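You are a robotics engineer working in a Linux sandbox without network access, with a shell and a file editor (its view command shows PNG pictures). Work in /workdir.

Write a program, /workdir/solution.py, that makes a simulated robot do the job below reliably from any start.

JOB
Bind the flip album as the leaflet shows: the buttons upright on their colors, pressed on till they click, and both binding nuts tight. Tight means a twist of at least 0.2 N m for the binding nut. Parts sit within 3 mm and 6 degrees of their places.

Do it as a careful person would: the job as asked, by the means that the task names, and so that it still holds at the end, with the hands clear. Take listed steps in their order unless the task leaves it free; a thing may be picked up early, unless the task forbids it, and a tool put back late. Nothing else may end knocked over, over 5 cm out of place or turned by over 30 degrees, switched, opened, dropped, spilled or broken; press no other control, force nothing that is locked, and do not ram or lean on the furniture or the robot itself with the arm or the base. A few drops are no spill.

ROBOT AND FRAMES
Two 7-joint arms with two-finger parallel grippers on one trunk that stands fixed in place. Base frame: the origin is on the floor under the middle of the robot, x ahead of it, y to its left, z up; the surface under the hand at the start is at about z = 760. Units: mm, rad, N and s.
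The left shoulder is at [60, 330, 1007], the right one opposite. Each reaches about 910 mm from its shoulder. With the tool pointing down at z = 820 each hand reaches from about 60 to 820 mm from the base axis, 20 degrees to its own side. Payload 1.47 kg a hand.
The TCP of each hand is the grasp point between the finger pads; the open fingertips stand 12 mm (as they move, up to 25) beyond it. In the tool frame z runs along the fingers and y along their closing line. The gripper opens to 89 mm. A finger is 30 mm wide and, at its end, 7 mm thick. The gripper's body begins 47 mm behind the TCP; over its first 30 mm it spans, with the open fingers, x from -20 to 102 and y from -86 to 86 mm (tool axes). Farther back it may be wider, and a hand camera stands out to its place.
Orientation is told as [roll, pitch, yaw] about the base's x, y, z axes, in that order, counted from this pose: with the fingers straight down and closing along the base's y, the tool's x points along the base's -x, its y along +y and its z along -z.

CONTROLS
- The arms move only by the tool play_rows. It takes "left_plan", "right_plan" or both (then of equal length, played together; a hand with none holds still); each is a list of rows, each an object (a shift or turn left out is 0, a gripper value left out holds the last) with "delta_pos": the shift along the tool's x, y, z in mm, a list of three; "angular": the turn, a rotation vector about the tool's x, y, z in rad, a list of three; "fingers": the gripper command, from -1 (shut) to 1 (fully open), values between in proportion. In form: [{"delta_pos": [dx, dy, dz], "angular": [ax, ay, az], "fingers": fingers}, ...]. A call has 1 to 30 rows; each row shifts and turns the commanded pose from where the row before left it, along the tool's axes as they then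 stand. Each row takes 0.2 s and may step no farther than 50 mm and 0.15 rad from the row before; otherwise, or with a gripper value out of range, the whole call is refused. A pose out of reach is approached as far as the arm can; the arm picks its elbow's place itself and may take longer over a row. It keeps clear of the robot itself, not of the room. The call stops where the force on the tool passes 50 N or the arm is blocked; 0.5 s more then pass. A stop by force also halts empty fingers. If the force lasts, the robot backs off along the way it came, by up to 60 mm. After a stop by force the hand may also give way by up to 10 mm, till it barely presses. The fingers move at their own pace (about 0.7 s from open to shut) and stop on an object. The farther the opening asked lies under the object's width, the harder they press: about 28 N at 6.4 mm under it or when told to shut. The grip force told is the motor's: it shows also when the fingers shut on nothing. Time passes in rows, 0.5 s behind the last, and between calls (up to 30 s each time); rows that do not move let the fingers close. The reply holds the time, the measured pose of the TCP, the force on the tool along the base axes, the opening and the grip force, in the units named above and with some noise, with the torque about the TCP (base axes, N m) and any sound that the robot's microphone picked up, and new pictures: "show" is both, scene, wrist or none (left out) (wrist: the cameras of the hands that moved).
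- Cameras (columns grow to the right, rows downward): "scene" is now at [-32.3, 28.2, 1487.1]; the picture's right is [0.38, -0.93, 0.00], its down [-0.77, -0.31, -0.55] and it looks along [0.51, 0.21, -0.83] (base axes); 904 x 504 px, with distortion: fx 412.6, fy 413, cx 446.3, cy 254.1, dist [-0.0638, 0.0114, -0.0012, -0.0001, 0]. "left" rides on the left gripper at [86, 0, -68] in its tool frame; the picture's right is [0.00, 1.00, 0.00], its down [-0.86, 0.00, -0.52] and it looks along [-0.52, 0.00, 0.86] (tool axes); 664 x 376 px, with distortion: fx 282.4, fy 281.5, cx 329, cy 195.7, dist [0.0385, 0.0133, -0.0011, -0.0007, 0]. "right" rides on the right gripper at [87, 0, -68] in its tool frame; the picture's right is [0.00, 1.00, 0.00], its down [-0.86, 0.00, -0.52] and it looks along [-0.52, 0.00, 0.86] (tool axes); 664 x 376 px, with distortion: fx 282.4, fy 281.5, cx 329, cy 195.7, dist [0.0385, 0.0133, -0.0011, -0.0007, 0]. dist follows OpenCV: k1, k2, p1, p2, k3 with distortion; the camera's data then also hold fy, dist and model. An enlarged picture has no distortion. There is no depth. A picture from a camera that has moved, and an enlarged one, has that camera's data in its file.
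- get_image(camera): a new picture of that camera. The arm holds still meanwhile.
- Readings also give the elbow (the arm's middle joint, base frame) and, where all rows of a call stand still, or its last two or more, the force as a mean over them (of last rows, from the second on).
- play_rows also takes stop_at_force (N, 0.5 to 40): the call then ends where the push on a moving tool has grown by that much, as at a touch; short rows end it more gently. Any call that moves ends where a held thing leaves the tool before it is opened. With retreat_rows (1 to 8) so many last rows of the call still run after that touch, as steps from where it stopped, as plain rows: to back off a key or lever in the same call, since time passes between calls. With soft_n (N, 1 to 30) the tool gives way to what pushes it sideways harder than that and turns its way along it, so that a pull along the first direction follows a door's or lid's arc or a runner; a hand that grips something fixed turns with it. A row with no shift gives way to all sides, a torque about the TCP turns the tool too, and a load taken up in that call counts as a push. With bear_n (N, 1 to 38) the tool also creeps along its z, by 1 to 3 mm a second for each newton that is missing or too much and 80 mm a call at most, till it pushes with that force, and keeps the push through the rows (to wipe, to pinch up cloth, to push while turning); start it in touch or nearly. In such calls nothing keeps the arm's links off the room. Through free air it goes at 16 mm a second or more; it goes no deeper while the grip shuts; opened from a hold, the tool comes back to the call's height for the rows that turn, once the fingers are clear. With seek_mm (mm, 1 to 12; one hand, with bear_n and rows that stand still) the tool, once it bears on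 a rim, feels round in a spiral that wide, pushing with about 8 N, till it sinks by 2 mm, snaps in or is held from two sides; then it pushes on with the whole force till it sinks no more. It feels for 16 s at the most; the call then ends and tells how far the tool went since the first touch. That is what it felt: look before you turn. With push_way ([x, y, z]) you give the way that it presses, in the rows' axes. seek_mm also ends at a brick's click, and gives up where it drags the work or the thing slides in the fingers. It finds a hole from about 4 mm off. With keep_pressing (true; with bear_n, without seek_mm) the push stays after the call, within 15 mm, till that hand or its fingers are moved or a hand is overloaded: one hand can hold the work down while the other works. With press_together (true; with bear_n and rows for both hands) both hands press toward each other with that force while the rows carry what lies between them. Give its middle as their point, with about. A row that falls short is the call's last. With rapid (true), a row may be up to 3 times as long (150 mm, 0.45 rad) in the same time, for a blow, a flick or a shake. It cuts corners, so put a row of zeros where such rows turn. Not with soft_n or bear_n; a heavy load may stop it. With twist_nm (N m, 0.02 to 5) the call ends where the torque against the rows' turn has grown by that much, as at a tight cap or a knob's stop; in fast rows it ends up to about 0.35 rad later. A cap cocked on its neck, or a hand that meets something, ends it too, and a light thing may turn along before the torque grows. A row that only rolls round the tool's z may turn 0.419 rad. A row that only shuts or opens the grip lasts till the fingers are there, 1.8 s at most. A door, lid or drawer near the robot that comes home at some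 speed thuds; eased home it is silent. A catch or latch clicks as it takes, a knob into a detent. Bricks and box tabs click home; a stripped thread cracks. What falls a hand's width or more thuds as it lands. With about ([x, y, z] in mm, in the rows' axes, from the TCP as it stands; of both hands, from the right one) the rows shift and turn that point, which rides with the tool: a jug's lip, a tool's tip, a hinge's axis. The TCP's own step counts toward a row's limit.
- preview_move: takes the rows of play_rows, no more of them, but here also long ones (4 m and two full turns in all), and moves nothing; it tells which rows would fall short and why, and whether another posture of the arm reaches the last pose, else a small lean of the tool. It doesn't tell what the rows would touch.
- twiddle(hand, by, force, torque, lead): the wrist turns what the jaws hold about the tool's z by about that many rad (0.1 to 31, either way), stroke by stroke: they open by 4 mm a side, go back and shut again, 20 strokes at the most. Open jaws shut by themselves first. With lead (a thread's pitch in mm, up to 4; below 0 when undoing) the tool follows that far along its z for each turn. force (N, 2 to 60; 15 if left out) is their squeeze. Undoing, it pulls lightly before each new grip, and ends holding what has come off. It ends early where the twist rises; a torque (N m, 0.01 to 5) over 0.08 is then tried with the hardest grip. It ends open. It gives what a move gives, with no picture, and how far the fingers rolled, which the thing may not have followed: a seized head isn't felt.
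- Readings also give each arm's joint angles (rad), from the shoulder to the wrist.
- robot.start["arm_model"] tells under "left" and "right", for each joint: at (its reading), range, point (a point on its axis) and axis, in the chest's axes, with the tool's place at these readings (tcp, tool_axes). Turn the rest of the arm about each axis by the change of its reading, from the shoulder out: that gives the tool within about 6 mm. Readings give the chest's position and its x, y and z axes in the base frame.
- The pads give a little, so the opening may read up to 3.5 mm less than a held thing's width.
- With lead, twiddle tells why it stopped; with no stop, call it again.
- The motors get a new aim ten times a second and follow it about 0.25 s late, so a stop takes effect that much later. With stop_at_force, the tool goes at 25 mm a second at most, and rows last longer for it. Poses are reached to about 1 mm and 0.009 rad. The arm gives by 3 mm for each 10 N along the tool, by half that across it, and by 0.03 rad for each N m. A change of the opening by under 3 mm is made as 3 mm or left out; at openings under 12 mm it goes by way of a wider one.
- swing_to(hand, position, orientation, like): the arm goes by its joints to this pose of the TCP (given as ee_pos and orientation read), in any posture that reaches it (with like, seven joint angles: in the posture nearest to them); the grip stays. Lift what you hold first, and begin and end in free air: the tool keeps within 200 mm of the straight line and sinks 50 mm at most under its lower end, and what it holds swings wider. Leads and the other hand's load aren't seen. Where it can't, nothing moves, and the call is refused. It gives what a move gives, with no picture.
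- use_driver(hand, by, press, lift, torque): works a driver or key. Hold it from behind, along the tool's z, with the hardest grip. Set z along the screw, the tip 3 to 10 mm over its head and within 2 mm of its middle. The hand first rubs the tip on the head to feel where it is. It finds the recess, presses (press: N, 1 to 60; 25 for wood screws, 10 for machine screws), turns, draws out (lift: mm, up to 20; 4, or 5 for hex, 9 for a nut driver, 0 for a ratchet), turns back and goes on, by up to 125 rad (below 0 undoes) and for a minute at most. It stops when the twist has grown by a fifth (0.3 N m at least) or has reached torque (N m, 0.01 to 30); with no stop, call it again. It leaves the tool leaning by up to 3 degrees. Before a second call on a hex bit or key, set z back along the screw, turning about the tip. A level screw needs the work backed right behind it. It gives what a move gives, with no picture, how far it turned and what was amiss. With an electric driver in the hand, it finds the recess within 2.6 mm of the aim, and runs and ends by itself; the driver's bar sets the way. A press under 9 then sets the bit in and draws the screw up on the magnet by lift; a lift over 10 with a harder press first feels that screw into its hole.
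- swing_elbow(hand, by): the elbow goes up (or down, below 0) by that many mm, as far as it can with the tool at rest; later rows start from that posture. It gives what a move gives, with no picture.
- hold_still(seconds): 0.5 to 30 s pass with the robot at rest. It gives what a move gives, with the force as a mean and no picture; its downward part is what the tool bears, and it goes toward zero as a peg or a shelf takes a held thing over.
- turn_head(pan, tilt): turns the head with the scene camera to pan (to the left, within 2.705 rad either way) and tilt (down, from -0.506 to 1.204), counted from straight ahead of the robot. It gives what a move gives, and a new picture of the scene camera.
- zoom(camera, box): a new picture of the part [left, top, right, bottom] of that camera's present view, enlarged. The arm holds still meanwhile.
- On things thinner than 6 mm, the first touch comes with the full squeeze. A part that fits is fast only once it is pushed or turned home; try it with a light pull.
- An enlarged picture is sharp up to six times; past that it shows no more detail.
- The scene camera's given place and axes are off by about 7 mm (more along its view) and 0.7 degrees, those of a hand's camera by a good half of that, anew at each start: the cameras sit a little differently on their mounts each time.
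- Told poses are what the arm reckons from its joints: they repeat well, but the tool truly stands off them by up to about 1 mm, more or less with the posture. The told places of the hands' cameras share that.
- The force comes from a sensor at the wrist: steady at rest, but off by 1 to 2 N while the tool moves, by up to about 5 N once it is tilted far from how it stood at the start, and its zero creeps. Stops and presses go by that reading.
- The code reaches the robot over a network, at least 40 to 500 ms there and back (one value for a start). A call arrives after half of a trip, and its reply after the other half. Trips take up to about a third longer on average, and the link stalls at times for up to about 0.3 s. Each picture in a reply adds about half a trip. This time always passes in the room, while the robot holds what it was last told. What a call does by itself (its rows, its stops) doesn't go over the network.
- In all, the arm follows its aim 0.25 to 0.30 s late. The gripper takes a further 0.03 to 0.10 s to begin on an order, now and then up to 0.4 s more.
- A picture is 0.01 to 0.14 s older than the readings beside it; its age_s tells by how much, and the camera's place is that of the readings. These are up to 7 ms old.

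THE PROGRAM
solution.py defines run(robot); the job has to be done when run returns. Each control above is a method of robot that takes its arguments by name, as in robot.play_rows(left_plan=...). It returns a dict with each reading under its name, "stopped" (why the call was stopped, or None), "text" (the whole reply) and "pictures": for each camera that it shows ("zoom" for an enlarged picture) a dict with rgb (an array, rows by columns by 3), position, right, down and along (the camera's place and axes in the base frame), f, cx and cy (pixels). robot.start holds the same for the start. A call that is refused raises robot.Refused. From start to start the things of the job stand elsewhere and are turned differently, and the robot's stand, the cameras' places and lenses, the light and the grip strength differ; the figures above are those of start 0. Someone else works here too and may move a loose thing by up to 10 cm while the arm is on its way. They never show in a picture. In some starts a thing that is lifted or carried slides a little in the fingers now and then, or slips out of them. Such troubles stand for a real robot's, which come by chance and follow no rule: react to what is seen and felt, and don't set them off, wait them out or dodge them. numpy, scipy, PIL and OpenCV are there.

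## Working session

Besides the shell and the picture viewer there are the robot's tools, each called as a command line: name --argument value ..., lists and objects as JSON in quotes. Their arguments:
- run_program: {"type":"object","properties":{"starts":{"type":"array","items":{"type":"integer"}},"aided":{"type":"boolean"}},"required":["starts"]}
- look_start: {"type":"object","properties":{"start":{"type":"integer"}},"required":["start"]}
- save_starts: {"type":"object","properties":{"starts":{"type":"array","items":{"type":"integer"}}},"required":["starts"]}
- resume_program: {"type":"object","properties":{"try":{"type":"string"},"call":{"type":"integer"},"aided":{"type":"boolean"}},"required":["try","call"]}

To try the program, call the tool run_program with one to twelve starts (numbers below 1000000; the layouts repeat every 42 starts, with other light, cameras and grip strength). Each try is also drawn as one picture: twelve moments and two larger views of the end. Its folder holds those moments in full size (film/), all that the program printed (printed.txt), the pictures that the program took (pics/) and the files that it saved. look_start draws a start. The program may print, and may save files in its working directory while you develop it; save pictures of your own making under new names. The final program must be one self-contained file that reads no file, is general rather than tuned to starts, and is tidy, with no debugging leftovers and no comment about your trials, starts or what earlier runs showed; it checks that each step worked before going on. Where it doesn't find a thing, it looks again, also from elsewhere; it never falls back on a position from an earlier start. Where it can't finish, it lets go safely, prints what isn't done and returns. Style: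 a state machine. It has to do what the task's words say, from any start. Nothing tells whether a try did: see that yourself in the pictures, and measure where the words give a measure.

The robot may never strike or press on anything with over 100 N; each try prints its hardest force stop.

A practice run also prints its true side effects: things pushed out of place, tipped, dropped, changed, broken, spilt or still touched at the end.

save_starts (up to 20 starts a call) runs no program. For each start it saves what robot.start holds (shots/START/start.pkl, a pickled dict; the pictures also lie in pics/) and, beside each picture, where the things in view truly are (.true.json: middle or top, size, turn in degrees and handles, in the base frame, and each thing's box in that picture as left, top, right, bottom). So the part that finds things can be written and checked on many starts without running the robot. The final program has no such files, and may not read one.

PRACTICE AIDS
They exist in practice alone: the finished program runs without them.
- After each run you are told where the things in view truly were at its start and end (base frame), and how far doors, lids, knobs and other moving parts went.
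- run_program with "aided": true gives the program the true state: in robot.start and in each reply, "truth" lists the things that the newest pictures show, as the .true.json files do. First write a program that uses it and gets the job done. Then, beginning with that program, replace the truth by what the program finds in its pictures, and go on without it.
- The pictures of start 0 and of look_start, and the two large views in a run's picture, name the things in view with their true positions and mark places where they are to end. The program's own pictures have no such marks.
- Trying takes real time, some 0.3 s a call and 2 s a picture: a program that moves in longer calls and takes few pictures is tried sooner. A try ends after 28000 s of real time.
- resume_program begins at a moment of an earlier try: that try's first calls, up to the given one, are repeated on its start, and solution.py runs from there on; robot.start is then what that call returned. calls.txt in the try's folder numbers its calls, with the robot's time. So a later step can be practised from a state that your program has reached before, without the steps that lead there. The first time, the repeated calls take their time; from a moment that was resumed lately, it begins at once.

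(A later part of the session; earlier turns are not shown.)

```bash
cd /workdir; ls; wc -l src/*; cat build.sh; cat src/00_head* src/10_geometry*
```

```text
build.sh
dev
pics
runs
shots
solution.py
src
start0
   64 src/00_head.py
   62 src/10_geometry.py
   83 src/15_outline.py
  174 src/20_view.py
  197 src/30_parts.py
  102 src/35_bench.py
  215 src/40_survey.py
  301 src/50_hand.py
  108 src/60_plan.py
  425 src/70_job.py
 1731 total
#!/bin/bash
cd /workdir
cat src/[0-9]*.py > solution.py
[ "$1" = final ] || cat dev/wrap.py >> solution.py
python -c "import ast;ast.parse(open('solution.py').read())"
"""Binds the flip album as its leaflet shows.

The head camera finds the board and the parts on and round it. Each part is then measured with a hand
camera, picked up, measured again in the fingers, and put in its place under force control; a look at
the album confirms each step. A part that lies badly or out of the placing hand's reach is first set
down on a free spot of the board. Units: mm, rad, N and N m; poses are 4 x 4 matrices in the base frame.
"""
from collections import Counter, namedtuple
from functools import lru_cache
from itertools import islice, product

import cv2
import numpy as np
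from scipy.spatial import cKDTree
from scipy.spatial.transform import Rotation

# The workplace
TABLE_Z = 760.0
BOARD_HALF = (114.4, 405.0)
BOARD_DEPTH = 6.0
BOARD_Z = TABLE_Z + BOARD_DEPTH
RISER_Z = BOARD_Z + 9           # pages, spacers and washers are laid out on risers
CLUTTER_Z = TABLE_Z + 11        # the top of the flat things that lie on the table
WALL_X = BOARD_HALF[0] + 40     # this far behind the board's middle things stand that lean away from it
WALL_SLOPE = 0.3

# The album, whose frame lies in the middle of the back cover's top face, with x toward the posts
ALBUM_Z = BOARD_Z + 14.8
POST_X, POST_Y, POST_HEIGHT = 20.0, 40.0, 53.1
PEG_X, PEG_HEIGHT, FIELD_RADIUS = -13.0, 4.4, 12.42
THREAD_PITCH, THREAD_LENGTH, NUT_TEETH = 1.0, 8.8, 24
NUT_ENTRY = 3.0                 # how far a nut slides over its post before the thread begins
NUT_RUN = 18.0                  # how far a nut is run down at a time
NUT_TWIST, LEAST_TWIST = 0.28, 0.23  # the twist that a nut is given, and the least that counts as tight

# The robot
SHOULDER = np.array([60.0, 330.0, 1007.0])
WRIST_LENGTH, SHOULDER_OFFSET, ARM_LENGTH = 247.0, 76.0, 630.0
MAX_ROLL = 2.7                  # of the last joint, either way
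LOW_ELBOW = -0.7                # the second joint's angle under which reaching out would wind the shoulder round
GIVE = 0.5                      # of the arm along the tool, in mm for each N
FULL_OPENING, LOOKING_OPENING = 89.0, 70.0
CAMERA_PLACE, CAMERA_TILT = (86.5, 0, -67.5), 0.544
UP = np.array([0.0, 0.0, 1.0])
DOWN = np.diag([-1.0, 1.0, -1.0, 1.0])
PARK = np.array([330.0, 540.0, 1060.0])

# Handling
SQUEEZE, RELEASE = 7.0, 4.0     # the opening asked under a part's width to hold it, and over it to let go
CLEARANCE = 10.0                # over everything on the way
LOWEST_TRAVEL = BOARD_Z + 26
MOST_TOOL_TILT, MOST_DROP = 0.7, 3.0
TOUCH, PUSH, PRESS = 3.0, 8.0, 28.0
MAKESHIFT = 10                  # the penalty of a hold that is only used when there is no other way
MAX_SETBACKS = 12               # in one step of the leaflet

# Pictures
FAINTEST_EDGE, FAIR_EDGE, CLEAR_EDGE = 0.8, 3.0, 5.0


class Setback(Exception):
    """Something went otherwise than planned."""


# ---------------------------------------------------------------- poses (4 x 4, mm and rad)

def pose(place=(0, 0, 0), turn=(0, 0, 0)):
    """The pose with that origin, turned by that rotation vector."""
    T = np.eye(4)
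    T[:3, :3] = cv2.Rodrigues(np.array(turn, float))[0]
    T[:3, 3] = place
    return T


def level(x, y, z, yaw=0.0):
    return pose((x, y, z), (0, 0, yaw))


def shifted(T, by):
    return pose(by) @ T


def moved(T, points):
    return np.asarray(points, float) @ T[:3, :3].T + T[:3, 3]


def turn_of(T):
    return Rotation.from_matrix(T[:3, :3]).as_rotvec()


def yaw_of(T):
    """The turn about the vertical that is left once the lean of a z-up pose is taken out."""
    return np.arctan2(T[1, 0] - T[0, 1], T[0, 0] + T[1, 1])


def lean_of(T):
    """The level rotation vector that tips the vertical onto the pose's z."""
    return turn_of(T @ pose(turn=(0, 0, -yaw_of(T))))


def tilt_of(T):
    return np.arccos(np.clip(T[2, 2], -1, 1))


def wrapped(angle):
    return (angle + np.pi) % (2 * np.pi) - np.pi


def apart(A, B):
    """The level distance between two poses."""
    return np.hypot(*(A[:2, 3] - B[:2, 3]))


def levelled(T, z=None):
    return level(T[0, 3], T[1, 3], T[2, 3] if z is None else z, yaw_of(T))


def raised(T, by):
    return shifted(T, (0, 0, by))


def ring(radius, count):
    """Level vectors of that length, evenly all round."""
    return [radius * np.array([np.cos(a), np.sin(a), 0]) for a in np.arange(count) * 2 * np.pi / count]
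```

```bash
cd /workdir; cat src/15_outline* src/20_view* src/30_parts*
```

```text
# ---------------------------------------------------------------- outlines (points, tangents) and solids

def joined(*outlines):
    return tuple(np.vstack(group) for group in zip(*outlines))


def line(a, b, pitch=2.0):
    a, b = np.array(a, float), np.array(b, float)
    length = np.linalg.norm(b - a)
    n = max(1, round(length / pitch))
    return a + (np.arange(n)[:, None] + 0.5) / n * (b - a), np.tile((b - a) / length, (n, 1))


def polygon(corners, pitch=0.55):
    points = np.array([(*map(float, corner.split(',')), 0) for corner in corners.split()])
    return joined(*(line(a, b, pitch) for a, b in zip(points, np.roll(points, 1, 0))))


def arc(x, y, z, radius, middle=0.0, half=np.pi, pitch=1.0):
    n = max(6, round(2 * half * radius / pitch))
    a = middle + half * (2 * (np.arange(n) + 0.5) / n - 1)
    return (np.c_[x + radius * np.cos(a), y + radius * np.sin(a), np.full(n, z)],
            np.c_[-np.sin(a), np.cos(a), np.zeros(n)])


def box(x, y, z, half_x, half_y, corner=3.0, pitch=2.0, eye=None, depth=0.0):
    """A level rectangle; with eye and depth, the silhouette of the block under it."""
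    sides = []
    for s in (-1, 1):
        zx, zy = (z - depth * (eye is not None and s * (eye[k] - (x, y)[k]) > (half_x, half_y)[k]) for k in (0, 1))
        sides += [line((x + s * half_x, y - half_y + corner, zx), (x + s * half_x, y + half_y - corner, zx), pitch),
                  line((x - half_x + corner, y + s * half_y, zy), (x + half_x - corner, y + s * half_y, zy), pitch)]
    return joined(*sides)


def facing(eye, x, y, radius):
    """The middle and the half width (angles) of the side of an upright cylinder that shows from eye."""
    away = np.hypot(eye[0] - x, eye[1] - y)
    return np.arctan2(eye[1] - y, eye[0] - x), np.arccos(min(0.99, radius / max(away, 1e-6)))


def flanks(eye, x, y, top, bottom, radius):
    """The two lines that bound an upright cylinder as seen from eye."""
    toward, half = facing(eye, x, y, radius)
    spots = [(x + radius * np.cos(toward + s * half), y + radius * np.sin(toward + s * half)) for s in (-1, 1)]
    return joined(*(line((*spot, top), (*spot, bottom), 1.0) for spot in spots))


def drum(eye, radius, top, bottom):
    """The silhouette of a cylinder about the z axis."""
    toward, half = facing(eye, 0, 0, radius)
    rims = [arc(0, 0, z, radius, toward + np.pi, np.pi - half) if shown else arc(0, 0, z, radius, toward, half)
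            for z, shown in ((top, eye[2] > top), (bottom, eye[2] < bottom))]
    return joined(*rims, flanks(eye, 0, 0, top, bottom, radius))


def knurl(z, radius, middle=0.0, half=np.pi):
    """A toothed rim about the z axis."""
    a = np.arange(2 * NUT_TEETH + 1) * np.pi / NUT_TEETH
    corners = radius * (1 - 0.045 * (np.arange(len(a)) % 2))[:, None] * np.c_[np.cos(a), np.sin(a), 0 * a] + (0, 0, z)
    sides, shown = np.diff(corners, axis=0), np.abs(wrapped(a[1:] - middle)) <= half
    return (corners[:-1] + sides / 2)[shown], (sides / np.linalg.norm(sides, axis=1, keepdims=True))[shown]


def span(low, high, pitch):
    return np.linspace(low, high, int(np.ceil(abs(high - low) / pitch)) + 1)


def lattice(xs, ys, zs):
    return np.stack(np.meshgrid(xs, ys, zs), -1).reshape(-1, 3)


def block(x, y, half_x, half_y, top, bottom=None):
    """Points that fill a block."""
    return lattice(span(x - half_x, x + half_x, 0.9), span(y - half_y, y + half_y, 0.9),
                   span(top, top if bottom is None else bottom, 3.0))


def cylinder(x, y, radius, top, bottom=None):
    points = block(x, y, radius, radius, top, bottom)
    return points[np.hypot(points[:, 0] - x, points[:, 1] - y) <= radius + 0.2]


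# ---------------------------------------------------------------- pictures and edge fitting

def told_camera(picture):
    u, _, v = np.linalg.svd(np.array([picture['right'], picture['down'], picture['along']]).T)
    T = pose(picture['position'])
    T[:3, :3] = u @ v
    return T


class View:
    """A picture, free of distortion, and the pose of the camera that took it."""

    def __init__(self, picture, camera=None):
        self.camera = told_camera(picture) if camera is None else camera
        self.f = picture['f']
        self.centre = np.array([picture['cx'], picture['cy']])
        self.rgb = np.ascontiguousarray(picture['rgb'])
        if picture.get('dist') is not None:
            lens = np.array([[self.f, 0, picture['cx']], [0, self.f, picture['cy']], [0, 0, 1]])
            actual = lens.copy()
            actual[1, 1] = picture.get('fy', self.f)
            self.rgb = cv2.undistort(self.rgb, actual, np.array(picture['dist'], float), None, lens)
        self.size = np.array(self.rgb.shape[1::-1])
        self.tone = toned(self.rgb, 1.0)
        self.hidden = np.zeros(self.rgb.shape[:2], np.uint8)

    def project(self, points):
        d = (np.asarray(points, float) - self.camera[:3, 3]) @ self.camera[:3, :3]
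        return d[..., :2] / np.maximum(d[..., 2:], 1.0) * self.f + self.centre

    def shows(self, uv, border=3):
        inside = np.all((uv >= border) & (uv < self.size - 1 - border), axis=-1)
        u, v = np.moveaxis(np.clip(uv, 0, self.size - 1).astype(int), -1, 0)
        return inside & (self.hidden[v, u] == 0)

    def hide(self, points):
        hull = cv2.convexHull(np.clip(self.project(points), -1e4, 1e4).astype(np.int32))
        cv2.fillConvexPoly(self.hidden, hull, 1)

    def slid(self, T, z):
        """The pose that looks the same as T but lies at height z."""
        ray = T[:3, 3] - self.camera[:3, 3]
        return shifted(T, ray * (z - T[2, 3]) / ray[2])

    def mm_per_pixel(self, point):
        return (point - self.camera[:3, 3]) @ self.camera[:3, 2] / self.f

    def flattened(self, T, half, step):
        """The plane z = 0 of T as seen from above (rows along x, columns along y), and where it shows."""
        xs, ys = (np.arange(-round(h / step), round(h / step) + 1) * step for h in half)
        uv = self.project(moved(T, np.stack(np.broadcast_arrays(xs[:, None], ys[None], 0.0), -1)))
        shrink = step / self.mm_per_pixel(T[:3, 3])
        source = cv2.GaussianBlur(self.rgb, (0, 0), 0.35 * shrink) if shrink > 1.5 else self.rgb
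        flat = cv2.remap(source, uv.astype(np.float32), None, cv2.INTER_LINEAR, borderMode=cv2.BORDER_REPLICATE)
        return flat, self.shows(uv)

    def edges(self, points, tangents, reach):
        """For each model point: the image normal, the offset along it to the best edge, whether the
        point is in sight, and how clear that edge is (0 to 1)."""
        uv = self.project(points)
        along = self.project(points + 0.01 * tangents) - uv
        along /= np.linalg.norm(along, axis=1, keepdims=True) + 1e-12
        normal = along[:, ::-1] * (1, -1)
        steps = np.arange(-reach - 1.5, reach + 1.6, 0.5)
        line = uv[:, None] + steps[None, :, None] * normal[:, None]
        profile = np.mean([cv2.remap(self.tone, (line + k * along[:, None]).astype(np.float32), None,
                                     cv2.INTER_LINEAR, borderMode=cv2.BORDER_REPLICATE)
                           for k in (-3, -1.5, 0, 1.5, 3)], axis=0)
        slope = np.linalg.norm(profile[:, 2:] - profile[:, :-2], axis=2)
        steps, middle = steps[2:-2], slope[:, 1:-1]
        peak = (middle >= slope[:, :-2]) & (middle >= slope[:, 2:]) & (middle > FAINTEST_EDGE)
        merit = peak * np.sqrt(middle) * np.exp(-(steps / reach) ** 2)
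        i, j = np.arange(len(uv)), merit.argmax(1)
        a, b, c = slope[i, j], slope[i, j + 1], slope[i, j + 2]
        offset = steps[j] + np.clip(0.25 * (a - c) / np.minimum(a - 2 * b + c, -1e-6), -0.5, 0.5)
        shown = self.shows(uv)
        return normal, offset, shown, (shown & (merit[i, j] > 0)) * b * b / (b * b + FAIR_EDGE ** 2)


def toned(rgb, blur):
    """Brightness on a scale on which edges in shadow count nearly as much as lit ones."""
    return cv2.GaussianBlur(16 * np.sqrt(rgb.astype(np.float32) + 4), (0, 0), blur)


def refine(views, outline, T, spread, reaches):
    """Fits the pose T of an outline to the edges in the views.

    outline(view, eye) gives points and tangents in the thing's frame; spread tells how far T may be off
    (three shifts, three turns); reaches are the search widths in mm. Returns the pose and the share of
    the outline that lies on edges.
    """
    spread = np.array(spread, float)
    nudges = np.eye(6) * (0.05, 0.05, 0.05, 0.001, 0.001, 0.001)
    x = np.zeros(6)
    for reach in (*reaches, reaches[-1]):
        now, columns = T @ pose(x[:3], x[3:]), []
        for view in views:
            points, tangents = outline(view, moved(np.linalg.inv(now), view.camera[:3, 3]))
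            pixels = max(2.0, reach / view.mm_per_pixel(now[:3, 3]))
            normal, *found = view.edges(moved(now, points), tangents @ now[:3, :3].T, pixels)
            uv = view.project(moved(now, points))
            slopes = [((view.project(moved(T @ pose(*np.split(x + n, 2)), points)) - uv) * normal).sum(1) / n.max()
                      for n in nudges]
            columns.append((np.array(slopes).T, *found))
        J, gap, shown, clear = map(np.concatenate, zip(*columns))
        if clear.sum() < 8:
            return T, 0.0
        step, scale = np.zeros(6), max(0.5, pixels / 4)
        for _ in range(6):
            weight = clear / (scale ** 2 + (gap - J @ step) ** 2)
            step = np.linalg.solve(J.T @ (J * weight[:, None]) + np.diag(spread ** -2),
                                   J.T @ (gap * weight) - x / spread ** 2)
        x += step
    on_edge = np.abs(gap - J @ step) < max(1.0, 0.15 / views[0].mm_per_pixel(T[:3, 3]))
    return T @ pose(x[:3], x[3:]), clear[on_edge].sum() / shown.sum()


def edge_field(flat, shown):
    """Edge directions (as the cosine and sine of the doubled angle), at about equal weight for all edges."""
    tone = toned(flat, 0.7)
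    dx, dy = (cv2.Sobel(tone, cv2.CV_32F, *order, scale=1 / 8) for order in ((0, 1), (1, 0)))
    weight = cv2.erode(shown.astype(np.uint8), np.ones((5, 5))) / ((dx * dx + dy * dy).sum(2) + CLEAR_EDGE ** 2)
    return [cv2.GaussianBlur((c.sum(2) * weight).astype(np.float32), (0, 0), 0.7)
            for c in (dx * dx - dy * dy, 2 * dx * dy)]


def match(field, step, outline, yaws, eye):
    """How well an outline, as it looks from eye, fits at each cell of an edge field, and at which yaw best."""
    best, best_yaw = np.full(field[0].shape, -1, np.float32), np.zeros(field[0].shape, np.float32)
    for yaw in yaws:
        spun = level(0, 0, 0, yaw)
        points, tangents = (a @ spun[:3, :3].T for a in outline(eye @ spun[:3, :3]))
        flat, ahead = ((eye + (p - eye) * eye[2] / (eye[2] - p[:, 2:]))[:, :2]
                       for p in (points, points + 0.01 * tangents))
        angle = 2 * np.arctan2(*(ahead - flat).T[::-1]) + np.pi
        cells = np.round(flat / step).astype(int)
        half = np.abs(cells).max(0)
        score = 0
        for channel, weights in zip(field, (np.cos(angle), np.sin(angle))):
            kernel = np.zeros(2 * half + 1, np.float32)
            np.add.at(kernel, tuple((cells + half).T), weights / len(points))
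            score = score + cv2.filter2D(channel, -1, kernel, borderType=cv2.BORDER_CONSTANT)
        best_yaw[score > best] = yaw
        best = np.maximum(best, score)
    return best, best_yaw


def peaks(score, step, gap, count):
    """The highest places of a map, at least gap mm apart, as (score, x, y, cell) counted from its middle."""
    score, found = score.copy(), []
    for _ in range(count):
        cell = np.unravel_index(score.argmax(), score.shape)
        found.append((float(score[cell]), *((np.array(cell) - np.array(score.shape) // 2) * step), cell))
        cv2.circle(score, (int(cell[1]), int(cell[0])), int(gap / step), -9.0, -1)
    return found


def locate(view, outline, guesses, within, yaws, spread, step=0.6, tries=3):
    """Searches round each guessed pose, in its plane, and fits the best finds. Returns pose and score."""
    finds = []
    for guess in guesses:
        eye = moved(np.linalg.inv(guess), view.camera[:3, 3])
        extent = np.max([np.abs(moved(level(0, 0, 0, yaw), outline(eye)[0])) for yaw in yaws], axis=(0, 1))
        field = edge_field(*view.flattened(guess, extent[:2] + extent[2] + within + 2, step))
        score, yaw = match(field, step, outline, yaws, eye)
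        near = tuple(slice(n // 2 - int(within / step), n // 2 + int(within / step) + 1) for n in score.shape)
        finds += [(value, guess @ level(x, y, 0, yaw[near][cell]))
                  for value, x, y, cell in peaks(score[near], step, 4 * step, max(2, tries // len(guesses)))]
    finds.sort(key=lambda find: -find[0])
    reaches = step * np.array([2.0, 1.4, 0.9, 0.7])
    return max((refine([view], lambda _, eye: outline(eye), T, spread, reaches) for _, T in finds[:tries]),
               key=lambda fit: fit[1])


# ---------------------------------------------------------------- the kinds of parts
# A part's frame lies in the middle of its top face, with x toward the posts once it is in the album.
# Colours are shares of red and green (red, green and blue add up to 3) next to those of the board's wood,
# in dim and in bright light.

# A way to hold a part: the point between the pads, the tool's headings, the part's width there, how far
# the fingertips may go beyond that point, how far the tool may stand off it sideways, and a penalty.
Hold = namedtuple('Hold', 'centre headings width depths offsets cost')
ACROSS = (np.pi / 2, -np.pi / 2)
ALL_ROUND, HALF_ROUND = np.radians(np.arange(0, 360, 15)), np.radians(np.arange(0, 180, 3))
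FINE_SWINGS = np.linspace(-0.28, 0.28, 15)


class Kind:
    round = False
    period = 2 * np.pi          # the turn after which it looks the same
    seat_turns = (0.0,)         # the turns at which it may go into the album
    leans = ring(0.14, 4)       # how it may lie when it doesn't lie level
    swings = (0, -0.15, 0.15, -0.3, 0.3)  # and how it may turn between the fingers
    seat_tilt = 0.2             # how far the tool may lean when it puts it in place
    seat_margin = 0             # the room that the fingers need there,
    seat_drop = MOST_DROP       # and how far over its place they may let go of it
    leeway = 2.2                # how far off its place's height it may show
    least_score = 0.68
    spread = (2, 2, 3, 0.12, 0.12, 0.1)  # how far a fit may shift and turn it
    riser = holes = np.zeros((0, 3))

    def middle(self, T):
        return moved(T, (0, 0, -self.depth / 2))

    def unlike(self, colour):
        return np.min([np.linalg.norm(colour - shade, axis=-1) for shade in self.shades], axis=0)

    def heights(self, seat):
        """How far over its seat it meets what it goes onto, and how far over it it comes to rest."""
        return POST_HEIGHT + self.depth - seat[2, 3], 0.0

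    def yaws(self, within):
        """The turns to try when its yaw is known to within so much."""
        pitch = min(0.2, self.period / 3) if self.round else 0.035
        return np.arange(-min(within, self.period / 2), min(within, self.period / 2), pitch) + pitch / 2


class Sheet(Kind):
    """A page or the front cover."""
    spread, swings = (2, 2, 3, 0.05, 0.05, 0.03), FINE_SWINGS
    holes = lattice([POST_X], [-POST_Y, POST_Y], [0])

    def __init__(self, name, shades, depth, marks, reliefs, holds=()):
        self.name, self.shades, self.depth = name, shades, depth
        self.edges = joined(box(0, 0, 0, 29, 60), *(arc(*hole, 3.42) for hole in self.holes), marks)
        self.body = np.vstack([block(0, 0, 29, 60, 0, -depth), *reliefs])
        self.riser = block(0, 0, 14, 45, -depth)
        self.holds = [Hold((0, 0, -depth), ACROSS, 58, (3.5, 2), (0, -15, 15, -28, 28), 0),
                      Hold((0, 0, -depth), ACROSS, 58, (-0.3,), (0, -15, 15, -28, 28), MAKESHIFT), *holds]

    def outline(self, eye):
        return self.edges


def page(name, *shades):
    return Sheet(name, shades, 1.8, joined(box(-9, -28, 0, 16, 26), box(-9, -28, 6, 10.6, 20.6, 1.0)),
                 [block(-9, -28, 12, 22, 6), cylinder(-9.5, 27, 17, 6), block(-11, 27, 12, 22, 6)],
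                 [Hold((-9, -22, 3), ACROSS, 21.2, (2.5, 1.5), (0,), 1.5)])


class Spacer(Kind):
    name, depth, period, seat_turns = 'spacer', 6.0, np.pi, (0.0, np.pi)
    least_score, spread, swings = 0.75, (2, 2, 3, 0.05, 0.008, 0.03), FINE_SWINGS
    body, holes = block(0, 0, 7, 56, 0, -6), lattice([0], [-POST_Y, POST_Y], [0])
    riser = np.vstack([block(0, s * 30, 22, 4, -6) for s in (-1, 1)])
    holds = [Hold((0, 0, -3), ACROSS, 14, (2.6, 1.6), (0, -8, 8), 0),
             Hold((0, 0, -3), ACROSS, 14, (2.6, 1.6, 0.6), (0, -16, 16, -30, 30), MAKESHIFT)]

    def outline(self, eye):
        return joined(box(0, 0, 0, 7, 56, 1.0, 1.5, eye, 6.0), *(arc(*hole, 3.45, pitch=0.6) for hole in self.holes))


class Washer(Kind):
    name, round, radius, depth, seat_turns = 'washer', True, 8.5, 3.6, ALL_ROUND
    leans, seat_margin, least_score = ring(0.3, 4), 4, 0.6
    shades = ((0.92, 0.97), (0.8, 0.93))
    body = cylinder(0, 0, 8.5, 0, -3.6)
    riser = np.vstack([cylinder(0, 0, 5.5, -3.6), cylinder(0, 0, 2.5, 4)])
    holds = [Hold((0, 0, -2), ALL_ROUND, 17, (4, 3), (0, -8, 8), 0),
             Hold((0, 0, -2), ALL_ROUND, 17, (1.3,), (0, -8, 8), MAKESHIFT)]

    def yaws(self, within):
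        return (0.0,)

    def outline(self, eye):
        return joined(drum(eye, 8.5, -0.74, -3.4), arc(0, 0, -0.74, 8.5, *facing(eye, 0, 0, 8.5)),
                      arc(0, 0, 0, 3.42, pitch=0.6))


class Button(Kind):
    round, radius, depth = True, 11.0, 10.0
    leans, seat_tilt, seat_margin, seat_drop, least_score = ring(0.5, 4), 0.1, 2, -1, 0.7
    body = cylinder(0, 0, 11, 0, -10)
    holds = [Hold((0, 0, -5), ACROSS, 22, (3, 1.5, 0), (0, -8, 8), 0),
             Hold((0, 0, -5), ALL_ROUND, 22, (3, 1.5, 0), (0, -8, 8), 0.4),
             Hold((0, 0, -5), ALL_ROUND, 22, (1.5, 0), (-12, 12), MAKESHIFT),
             Hold((0, 0, -5), ALL_ROUND, 22, (-1.3,), (0, -8, 8), MAKESHIFT + 1)]

    def __init__(self, name, shades, peg_y, *icon):
        self.name, self.shades, self.peg_y = name, shades, peg_y
        self.icon = joined(*map(polygon, icon))

    def outline(self, eye):
        return joined(drum(eye, 11, -0.8, -9.6), self.icon)

    def heights(self, seat):
        return PEG_HEIGHT, PEG_HEIGHT - 0.7


class Nut(Kind):
    name, round, radius, depth, period, seat_turns = 'nut', True, 12.4, 20.8, 2 * np.pi / NUT_TEETH, ALL_ROUND
    leans, seat_tilt, seat_drop, leeway, least_score = ring(0.25, 4), 0.08, -1, 3.0, 0.66
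    shades = ((1.42, 1.2), (1.3, 1.18))
    body = np.vstack([cylinder(0, 0, 12.4, 0, -8), cylinder(0, 0, 6, -8, -20.8)])
    holds = [Hold((0, 0, -4.5), ALL_ROUND, 24.8, (4.5, 2), (0, -8, 8), 0)]

    def outline(self, eye):
        toward, half = facing(eye, 0, 0, 12.4)
        return joined(knurl(0, 11.4), knurl(-1, 12.4), knurl(-8, 12.4, toward, half - 0.1))

    def heights(self, seat):
        entry, _ = super().heights(seat)
        return entry, entry - NUT_ENTRY


BUTTONS = [
    Button('pumpkin button', ((1.6, 0.96), (1.4, 0.95), (1.2, 0.95)), 42,
           '-6.8,3.9 -6.8,1.6 -7.4,0 -6.8,-1.6 -6.8,-3.9 -5.4,-5.7 -3.7,-6.6 -1.9,-6.85 0.9,-6.4 2.3,-5.6 3.5,-4.1 '
           '3.6,-1.7 3.9,-1.1 7,-1.6 7.2,0 4,0.8 3.6,1.7 3.5,4.1 2.3,5.6 0.9,6.4 -1.9,6.85 -3.7,6.6 -5.4,5.7',
           '-0.95,-3.95 -0.95,-1.3 1.7,-2.65', '-0.95,3.95 -0.95,1.3 1.7,2.65'),
    Button('ghost button', ((0.85, 0.7), (0.95, 0.72)), 14,
           '-7.4,5.55 -7.4,-5.55 -1.5,-4.6 -0.2,-6.4 1.1,-6.9 1.7,-6.3 1.15,-4.2 4.4,-3.75 5.8,-3.1 7,-1.6 7.4,0 '
           '7,1.6 5.8,3.1 4.4,3.75 1.15,4.2 1.7,6.3 1.1,6.9 -0.2,6.4 -1.5,4.6'),
    Button('cat button', ((0.9, 1.36), (0.93, 1.27)), -14,
           '-7.4,-3.9 -6.5,-4.1 -5.9,-5.9 -2.7,-6.9 0.7,-5.5 0.5,-4 -2.8,-5 -4.9,-4.4 -5.4,-2.8 -3.6,-3.2 -1.8,-3.1 '
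           '-0.3,-2.3 0.8,-1 2.4,-2.3 7.3,-2.2 5.6,0.4 5.6,3.2 7.3,5.8 2.4,5.9 0.9,4.6 -0.3,6 -2.4,6.8 -4.1,6.8 '
           '-6,6.1 -7.4,6.1'),
    Button('bat button', ((1.24, 1.22), (1.07, 1.17), (0.9, 1.1)), -42,
           '-0.25,-8.3 4.1,-4.6 1.3,-2.4 0.9,-1.2 4.2,-1 2.6,0 4.2,1 0.9,1.2 1.3,2.4 4.1,4.6 -0.25,8.3 -0.35,6.25 '
           '-3.1,5.15 -1.85,3.45 -4.1,2.15 -3.4,0.9 -4.5,0 -3.4,-0.9 -4.1,-2.15 -1.85,-3.45 -3.1,-5.15 -0.35,-6.25')]
BACK_COVER = page('back cover', (1.16, 1.04))
SHEETS = [page('green page', (0.91, 1.37)), page('cream page', (0.9, 0.99)),
          page('purple page', (0.85, 0.68)), page('orange page', (1.63, 0.97), (1.4, 0.95)),
          Sheet('front cover', ((0.83, 0.91),), 2.6,
                joined(*(arc(PEG_X, button.peg_y, 0, FIELD_RADIUS, pitch=1.5) for button in BUTTONS)),
                [cylinder(PEG_X, button.peg_y, 2.5, PEG_HEIGHT) for button in BUTTONS])]
SPACER, WASHER, NUT = Spacer(), Washer(), Nut()

JIG = np.vstack([block(0, s * 65, 35, 4, 0.5) for s in (-1, 1)]
                + [block(r * 32, s * 58, 3, 11, 0.5) for r in (-1, 1) for s in (-1, 1)]
                + [cylinder(POST_X, s * POST_Y, 3, POST_HEIGHT) for s in (-1, 1)])


def board_outline(eye):
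    return box(0, 0, 0, *BOARD_HALF, 5.0, 5.0, eye, BOARD_DEPTH)


def tip_outline(eye):
    """A post's tip: its flat top, the shoulder under its cone, and the thread down to its groove."""
    toward, half = facing(eye, 0, 0, 3)
    shoulder = np.arccos(max(-1.0, -0.6 * eye[2] / max(1.0, np.hypot(*eye[:2]))))
    return joined(arc(0, 0, 0, 2.0, pitch=0.25), arc(0, 0, -1.7, 3, toward, shoulder, 0.6),
                  flanks(eye, 0, 0, -1.7, -THREAD_LENGTH, 2.95), arc(0, 0, -THREAD_LENGTH, 3, toward, half - 0.2, 0.5))


def field_outline(eye):
    """The rim of the coloured field round a peg."""
    return arc(0, 0, 0, FIELD_RADIUS)


Step = namedtuple('Step', 'kind seat')


def leaflet():
    """The steps of the job: each part and its place in the album's frame."""
    z = 0.0
    for sheet in SHEETS:
        yield Step(SPACER, level(POST_X, 0, z + SPACER.depth))
        z += SPACER.depth + sheet.depth
        yield Step(sheet, level(0, 0, z))
    for button in BUTTONS:
        yield Step(button, level(PEG_X, button.peg_y, z + button.depth))
    for kind in (WASHER, NUT):
        z += kind.depth
        for side in (1, -1):
            yield Step(kind, level(POST_X, side * POST_Y, z))


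STEPS = list(leaflet())
```

```bash
cd /workdir; cat src/35_bench* src/40_survey*
```

```text
# ---------------------------------------------------------------- what is known of the workplace

class Part:
    def __init__(self, kind, T):
        self.kind, self.pose = kind, T
        self.seen_by = []       # the hands that have just measured it from near by,
        self.offset = np.zeros(3)  # and how far off this pose it then showed

    @property
    def middle(self):
        return self.kind.middle(self.pose)

    @property
    def body(self):
        return moved(self.pose, self.kind.body)


class Relief:
    """The heights of everything round the board, on a grid of 1 mm."""
    HALF = np.array([300, 640])

    def __init__(self, board, points):
        self.board, self.frame = board, np.linalg.inv(levelled(board, 0.0))
        x, y = np.ogrid[-self.HALF[0]:self.HALF[0] + 1, -self.HALF[1]:self.HALF[1] + 1]
        on_board = (np.abs(x) <= BOARD_HALF[0]) & (np.abs(y) <= BOARD_HALF[1])
        z = np.maximum(np.where(on_board, BOARD_Z, TABLE_Z), TABLE_Z + (x - WALL_X) / WALL_SLOPE).astype(np.float32)
        np.maximum.at(z, self.cells(points), points[:, 2])
        self.maps = {0: z}

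    def cells(self, points):
        cells = np.clip(np.rint(moved(self.frame, points)[..., :2]).astype(int) + self.HALF, 0, 2 * self.HALF)
        return cells[..., 0], cells[..., 1]

    def heights(self, points, margin=0):
        """The greatest height within margin (whole mm) of each point."""
        if margin not in self.maps:
            self.maps[margin] = cv2.dilate(self.maps[0], cv2.getStructuringElement(cv2.MORPH_ELLIPSE, (2 * margin + 1,) * 2))
        return self.maps[margin][self.cells(points)]

    def room(self, points, margin=0):
        """How far these points may sink before one touches."""
        return (points[..., 2] - self.heights(points, margin)).min(-1)

    def overreach(self, points):
        """How far these points stand in the wall behind the board."""
        local = moved(self.frame, points)
        return max(0.0, (local[:, 0] - WALL_X - WALL_SLOPE * (local[:, 2] - TABLE_Z)).max())


class Bench:
    def __init__(self, board):
        self.board, self.album = board, levelled(board, ALBUM_Z)
        self.risers, self.loose = [], []
        self.clutter = []       # points on other things that are in the way of the step at hand
        self.registered = False
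        self.done = 0           # steps of the leaflet

    def move(self, by):
        """Moves the board with everything on it."""
        self.board, self.album = by @ self.board, by @ self.album
        for part in {*self.risers, *self.loose}:
            part.pose = by @ part.pose

    def seat(self, index=None):
        """A step's part in its place; by default that of the step at hand."""
        kind, seat = STEPS[self.done if index is None else index]
        return Part(kind, self.album @ seat)

    def bound(self):
        return [Part(BACK_COVER, self.album), *(self.seat(index) for index in range(self.done))]

    def top_sheet(self):
        return [part for part in self.bound() if isinstance(part.kind, Sheet)][-1]

    def marks(self):
        """Where the album is measured for the step at hand: a button's field, or else the tips of the bare posts."""
        seat = self.seat()
        if seat.kind in BUTTONS:
            return [raised(seat.pose, -seat.kind.depth)]
        sides = (-1,) if self.bound()[-1].kind is NUT else (-1, 1)
        return [self.album @ level(POST_X, side * POST_Y, POST_HEIGHT) for side in sides]

    def wanted(self):
        return Counter(step.kind for step in STEPS[self.done:])

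    def update(self, part, sighting):
        """Takes over a closer measurement of a loose part; the riser that it lies on goes with it."""
        T, z = sighting.part.pose, RISER_Z + part.kind.depth
        if part in self.risers and tilt_of(T) < 0.12 and abs(T[2, 3] - z) < 4:
            part.pose = sighting.view.slid(levelled(T), z)
        else:
            self.risers = [Part(riser.kind, riser.pose) if riser is part else riser for riser in self.risers]
            part.pose = settled(sighting, self.relief(without=[part]), 4).pose
        offset = T[:3, 3] - part.pose[:3, 3]
        part.offset = offset * min(0.8, 1.5 / max(abs(offset[2]), 0.1))

    def relief(self, without=(), plus=()):
        parts = [part for part in (*self.bound(), *self.loose, *plus) if part not in without]
        return Relief(self.board, np.vstack([moved(self.album, JIG), *(part.body for part in parts), *self.clutter,
                                             *(moved(part.pose, part.kind.riser) for part in self.risers)]))


# ---------------------------------------------------------------- finding the board and the parts

Sighting = namedtuple('Sighting', 'score part view')
Hint = namedtuple('Hint', 'value kind pose chart')
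BOARD_SPREAD = (10, 10, 10, 0.012, 0.012, 0.02)


def find_board(view):
    """The board's pose in a wide picture, or None."""
    middle = view.slid(view.camera @ level(0, 0, 1), BOARD_Z)
    T, score = locate(view, board_outline, [level(*middle[:3, 3])], 400, np.radians(np.arange(-20, 21)),
                      BOARD_SPREAD, step=5.0)
    return T if score > 0.75 else None


def fit_board(views, board):
    """Fits the board's rim against the dark table."""
    tones = [view.tone for view in views]
    for view in views:
        view.tone = toned(np.minimum(view.rgb, 0.25 * np.percentile(view.rgb, 85, axis=(0, 1))), 1.0)
    board, _ = refine(views, lambda _, eye: board_outline(eye), board, BOARD_SPREAD, (25, 20, 14, 10, 6, 4, 2))
    for view, tone in zip(views, tones):
        view.tone = tone
    return refine(views, lambda _, eye: board_outline(eye), board, BOARD_SPREAD, (1.5, 1.0))[0]


def measure(view, part, within, yaws, guesses=None):
    """Fits a part within so many mm of its pose and near one of these turns, and also from the other guessed
    poses. By default those are the leans at which it may lie, tried only if it doesn't fit well."""
    kind, T = part.kind, part.pose
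    step = max(0.5 if kind.round else 0.8, 1.3 * view.mm_per_pixel(T[:3, 3]))
    fit = locate(view, kind.outline, [T], within, yaws, kind.spread, step)
    if not kind.round and tilt_of(T) < 0.02:
        flat = locate(view, kind.outline, [T], within, yaws, (2, 2, 0.4, 0.003, 0.003, 0.03), step)
        flat = refine([view], lambda _, eye: kind.outline(eye), flat[0], kind.spread, (0.5 * step,))
        fit = flat if flat[1] > fit[1] - 0.02 else fit
    if guesses is None and fit[1] < kind.least_score + 0.1:
        guesses = [pose(part.middle, lean) @ level(0, 0, kind.depth / 2, yaw_of(T)) for lean in ((0, 0, 0), *kind.leans)]
    if guesses:
        other = locate(view, kind.outline, guesses, within, yaws, kind.spread, step, tries=6)
        fit = other if other[1] > fit[1] + 0.03 else fit
    in_sight = view.shows(view.project(moved(fit[0], kind.body[::7]))).mean()
    return Sighting(fit[1] * min(1.0, in_sight / 0.7), Part(kind, fit[0]), view)


def measure_load(hand):
    """The pose of the part in a hand, which may have slid or turned between the fingers; None if it doesn't show."""
    part, tool = hand.carried, hand.pose
    kind, pads = part.kind, moved(tool, (0, 0, fingertip(hand.opening) - 3))
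    slips = [pose(pads + sink * tool[:3, 2], angle * tool[:3, 1]) @ pose(-pads) @ part.pose
             for sink, angle in product((-1.5, 0, 1.5, 3, 4.5), kind.swings)]
    score, seen, _ = measure(hand.view(part.body, 8), part, 7, kind.yaws(0.2 if kind.round else 0.05), slips)
    T = seen.pose
    if len(kind.holes):
        views = [hand.view(moved(T, [hole]), 8) for hole in kind.holes]
        T, score = refine(views, lambda _, eye: kind.outline(eye), T, (1, 1, 1, 0.01, 0.004, 0.01), (1.2, 0.8, 0.5, 0.3))
    return T if score >= kind.least_score - 0.15 else None


def find_mark(hand, outline, T, within, depth=0.01):
    """Where a mark of the album shows in a close picture: within so many mm of T, and about depth off its plane."""
    view = hand.view(moved(T, outline(np.zeros(3))[0]), within)
    found, score = locate(view, outline, [T], within, (0.0,), (2, 2, depth, 0.001, 0.001, 0.001), step=0.3, tries=6)
    if score < 0.6:
        raise Setback('the album does not show clearly')
    return found[:3, 3]


def find_album(hand, bench, within):
    """The album's pose, from its marks."""
    album, marks = bench.album, bench.marks()
    if bench.seat().kind in BUTTONS:
        found = [find_mark(hand, field_outline, marks[0], min(within, 10), 0.5)]
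    else:
        found = [find_mark(hand, tip_outline, mark, within) for mark in marks]
    places = moved(np.linalg.inv(album), [mark[:3, 3] for mark in marks])
    if len(found) == 2:
        eye, across = (hand.pose @ hand.mount)[:3, 3], found[1] - found[0]
        found = eye + (found - eye) * 2 * POST_Y / np.linalg.norm(across)
        album = level(0, 0, 0, np.arctan2(-across[0], across[1]))
    album = shifted(album, (found - moved(album, places)).mean(0))
    if abs(album[2, 3] - ALBUM_Z) > 4:
        raise Setback('the album does not sit in its jig')
    return album


def find_clutter(view, bench, part):
    """Points on what lies round a part on the dark table, beside or behind the board."""
    frame, half, eye = level(*part.pose[:2, 3], CLUTTER_Z), 45, view.camera[:3, 3]
    flat, shown = view.flattened(frame, (half, half), 1.0)
    places = moved(frame, np.dstack([*np.indices(shown.shape) - half, np.zeros(shown.shape)]))
    rays = places[:, :, None] + (eye - places)[:, :, None] * span(-10, 20, 2)[:, None] / (eye[2] - CLUTTER_Z)
    bare = shown & (bench.relief().room(rays, 2) > 0) & (moved(np.linalg.inv(bench.board), places)[..., 0] > -BOARD_HALF[0])
    lit = bare & (flat.mean(2) > 0.27 * np.percentile(view.rgb.mean(2), 92))
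    return places[cv2.morphologyEx(lit.astype(np.uint8), cv2.MORPH_OPEN, np.ones((3, 3))) > 0]


def settled(sighting, relief, within):
    """The part slid along the line of sight till it rests on something, if that is within so many mm."""
    _, part, view = sighting
    T = part.pose
    if tilt_of(T) < 0.05:
        T = levelled(T)
    shifts = sorted(np.arange(-within, within + 0.1, 0.25), key=abs)
    body = part.kind.body[::7] * (0.9, 0.9, 1)
    for U in (view.slid(T, T[2, 3] + shift) for shift in shifts):
        if abs(relief.room(moved(U, body))) <= 0.15:
            return Part(part.kind, U)
    return Part(part.kind, T)


class Chart:
    """What one view shows of a stretch of the workplace, seen from above in the plane of the parts' tops."""
    STEP = 1.25

    def __init__(self, view, relief, middle, half):
        self.view, self.relief = view, relief
        self.frame = relief.board @ level(*middle, 11)
        self.eye = moved(np.linalg.inv(self.frame), view.camera[:3, 3])
        flat, self.shown = view.flattened(self.frame, half, self.STEP)
        self.field = edge_field(flat, self.shown)
        bare, shown = view.flattened(relief.board, np.array(BOARD_HALF) - 5, 4.0)
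        self.wood = np.median(bare[shown] if shown.any() else flat.reshape(-1, 3), axis=0) + 4
        self.colour, self.light = self.coloured(flat)
        cells = np.moveaxis(np.indices(self.shown.shape), 0, -1) - np.array(self.shown.shape) // 2
        self.places = moved(self.frame, np.dstack([cells * self.STEP, np.zeros(self.shown.shape)]))
        self.open = self.shown & (middle[0] + cells[..., 0] * self.STEP < WALL_X)

    def coloured(self, rgb):
        share = (rgb + 4.0) / self.wood
        return share[..., :2] / share.mean(-1, keepdims=True), share.mean(-1)

    def cover(self, part):
        """Leaves what this part hides out of the search for colours."""
        hull = cv2.convexHull(self.view.project(part.body[::7]).astype(np.int32))
        mask = cv2.fillConvexPoly(np.zeros_like(self.view.hidden), hull, 1)
        self.open &= cv2.remap(mask, self.view.project(self.places).astype(np.float32), None, cv2.INTER_NEAREST) == 0

    def matches(self, outline, yaws, count, gap, bonus=0.0):
        score, yaw = match(self.field, self.STEP, outline, yaws, self.eye)
        return [(value, self.frame @ level(x, y, 0, yaw[cell]))
                for value, x, y, cell in peaks((score + bonus) * self.open, self.STEP, gap, count) if value > 0.25]

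    def sheet_hints(self):
        for value, T in self.matches(lambda _: box(0, 0, 0, 29, 60), HALF_ROUND, 5, 40):
            bands = [self.view.flattened(T @ level(s * POST_X, 0, 0), (6, 30), 2.0)[0] for s in (-1, 1)]
            colours = [self.coloured(np.median(band, axis=(0, 1)))[0] for band in bands]
            for kind in {min([BACK_COVER, *SHEETS], key=lambda kind: kind.unlike(colour)) for colour in colours}:
                yield Hint(value - min(map(kind.unlike, colours)), kind, T, self)

    def hints(self, kind):
        if kind is SPACER:
            for value, T in self.matches(SPACER.outline, HALF_ROUND, 8, 12):
                strip = self.view.flattened(T, (3, 50), 2.0)[0]
                if self.coloured(np.percentile(strip, 75, axis=(0, 1)))[1] < 0.6:
                    yield Hint(value, kind, T, self)
            return
        alike = np.exp(-(kind.unlike(self.colour) / 0.13) ** 2) * (self.light > 0.12) * self.open
        disc = cv2.getStructuringElement(cv2.MORPH_ELLIPSE, (2 * round(kind.radius / self.STEP) + 1,) * 2)
        share = cv2.filter2D(alike.astype(np.float32), -1, disc / disc.sum())
        rim = lambda eye: drum(eye, kind.radius, 0, -min(kind.depth, 9))
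        for value, T in self.matches(rim, (0.0,), 4, 22, 0.6 * share):
            if value > 0.6:
                yield Hint(value, kind, T, self)

    def fitted(self, kind, T):
        """Fits a part whose top shows at T; it is taken to lie on what the line of sight meets first."""
        for z in np.arange(ALBUM_Z + POST_HEIGHT, TABLE_Z, -1.0):
            top = self.view.slid(T, z + kind.depth)
            if np.median(self.relief.heights(moved(top, ring(4, 6)))) >= z:
                break
        if kind.round:
            return measure(self.view, Part(kind, top), 7, kind.yaws(np.pi))
        flips = np.arange(0, kind.period, np.pi)
        return measure(self.view, Part(kind, top), 4, np.add.outer(flips, kind.yaws(0.05)).ravel())


def same_place(a, b):
    """Whether two parts lie so that they can only be one and the same thing."""
    return (a.kind.round == b.kind.round and isinstance(a.kind, Sheet) == isinstance(b.kind, Sheet)
            and np.linalg.norm(a.middle[:2] - b.middle[:2]) < (14 if a.kind.round else 10)
            and abs(a.middle[2] - b.middle[2]) < 20)


def confirmed(hints, wanted, known):
    """Follows up the hints, best first, till the wanted parts are found for sure. Known parts are passed by."""
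    fits, kept = [], []
    for hint in sorted(hints, key=lambda hint: -hint.value):
        kind = hint.kind
        sure = [s for s in kept if s.part.kind is kind and s.score >= kind.least_score + 0.1]
        tried = [other for other, _ in fits if other.kind is kind]
        if len(sure) >= wanted[kind] or len(tried) >= wanted[kind] + 5 or any(apart(hint.pose, o.pose) < 8 for o in tried):
            continue
        fits.append((hint, hint.chart.fitted(kind, hint.pose)))
        kept = []
        for _, sighting in sorted(fits, key=lambda fit: fit[0].kind.least_score - fit[1].score - 0.4 * fit[0].value):
            part, others = sighting.part, [s.part for s in kept]
            if (sighting.score >= part.kind.least_score and sum(o.kind is part.kind for o in others) < wanted[part.kind]
                    and not any(same_place(part, other) for other in others + known)):
                kept.append(sighting)
    return kept


def sightings(charts, wanted, known):
    """The wanted parts (so many of each kind) that the charts show, apart from the known ones."""
    hints = [hint for chart in charts if set(wanted) & set(SHEETS) for hint in chart.sheet_hints()]
    hints += [hint for chart in charts if SPACER in wanted for hint in chart.hints(SPACER)]
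    found = confirmed(hints, wanted, known)
    for chart, part in product(charts, known + [sighting.part for sighting in found]):
        if part.kind is not SHEETS[-1]:
            chart.cover(part)
    return found + confirmed([hint for chart, kind in product(charts, wanted) if kind.round
                              for hint in chart.hints(kind)], wanted, known)
```

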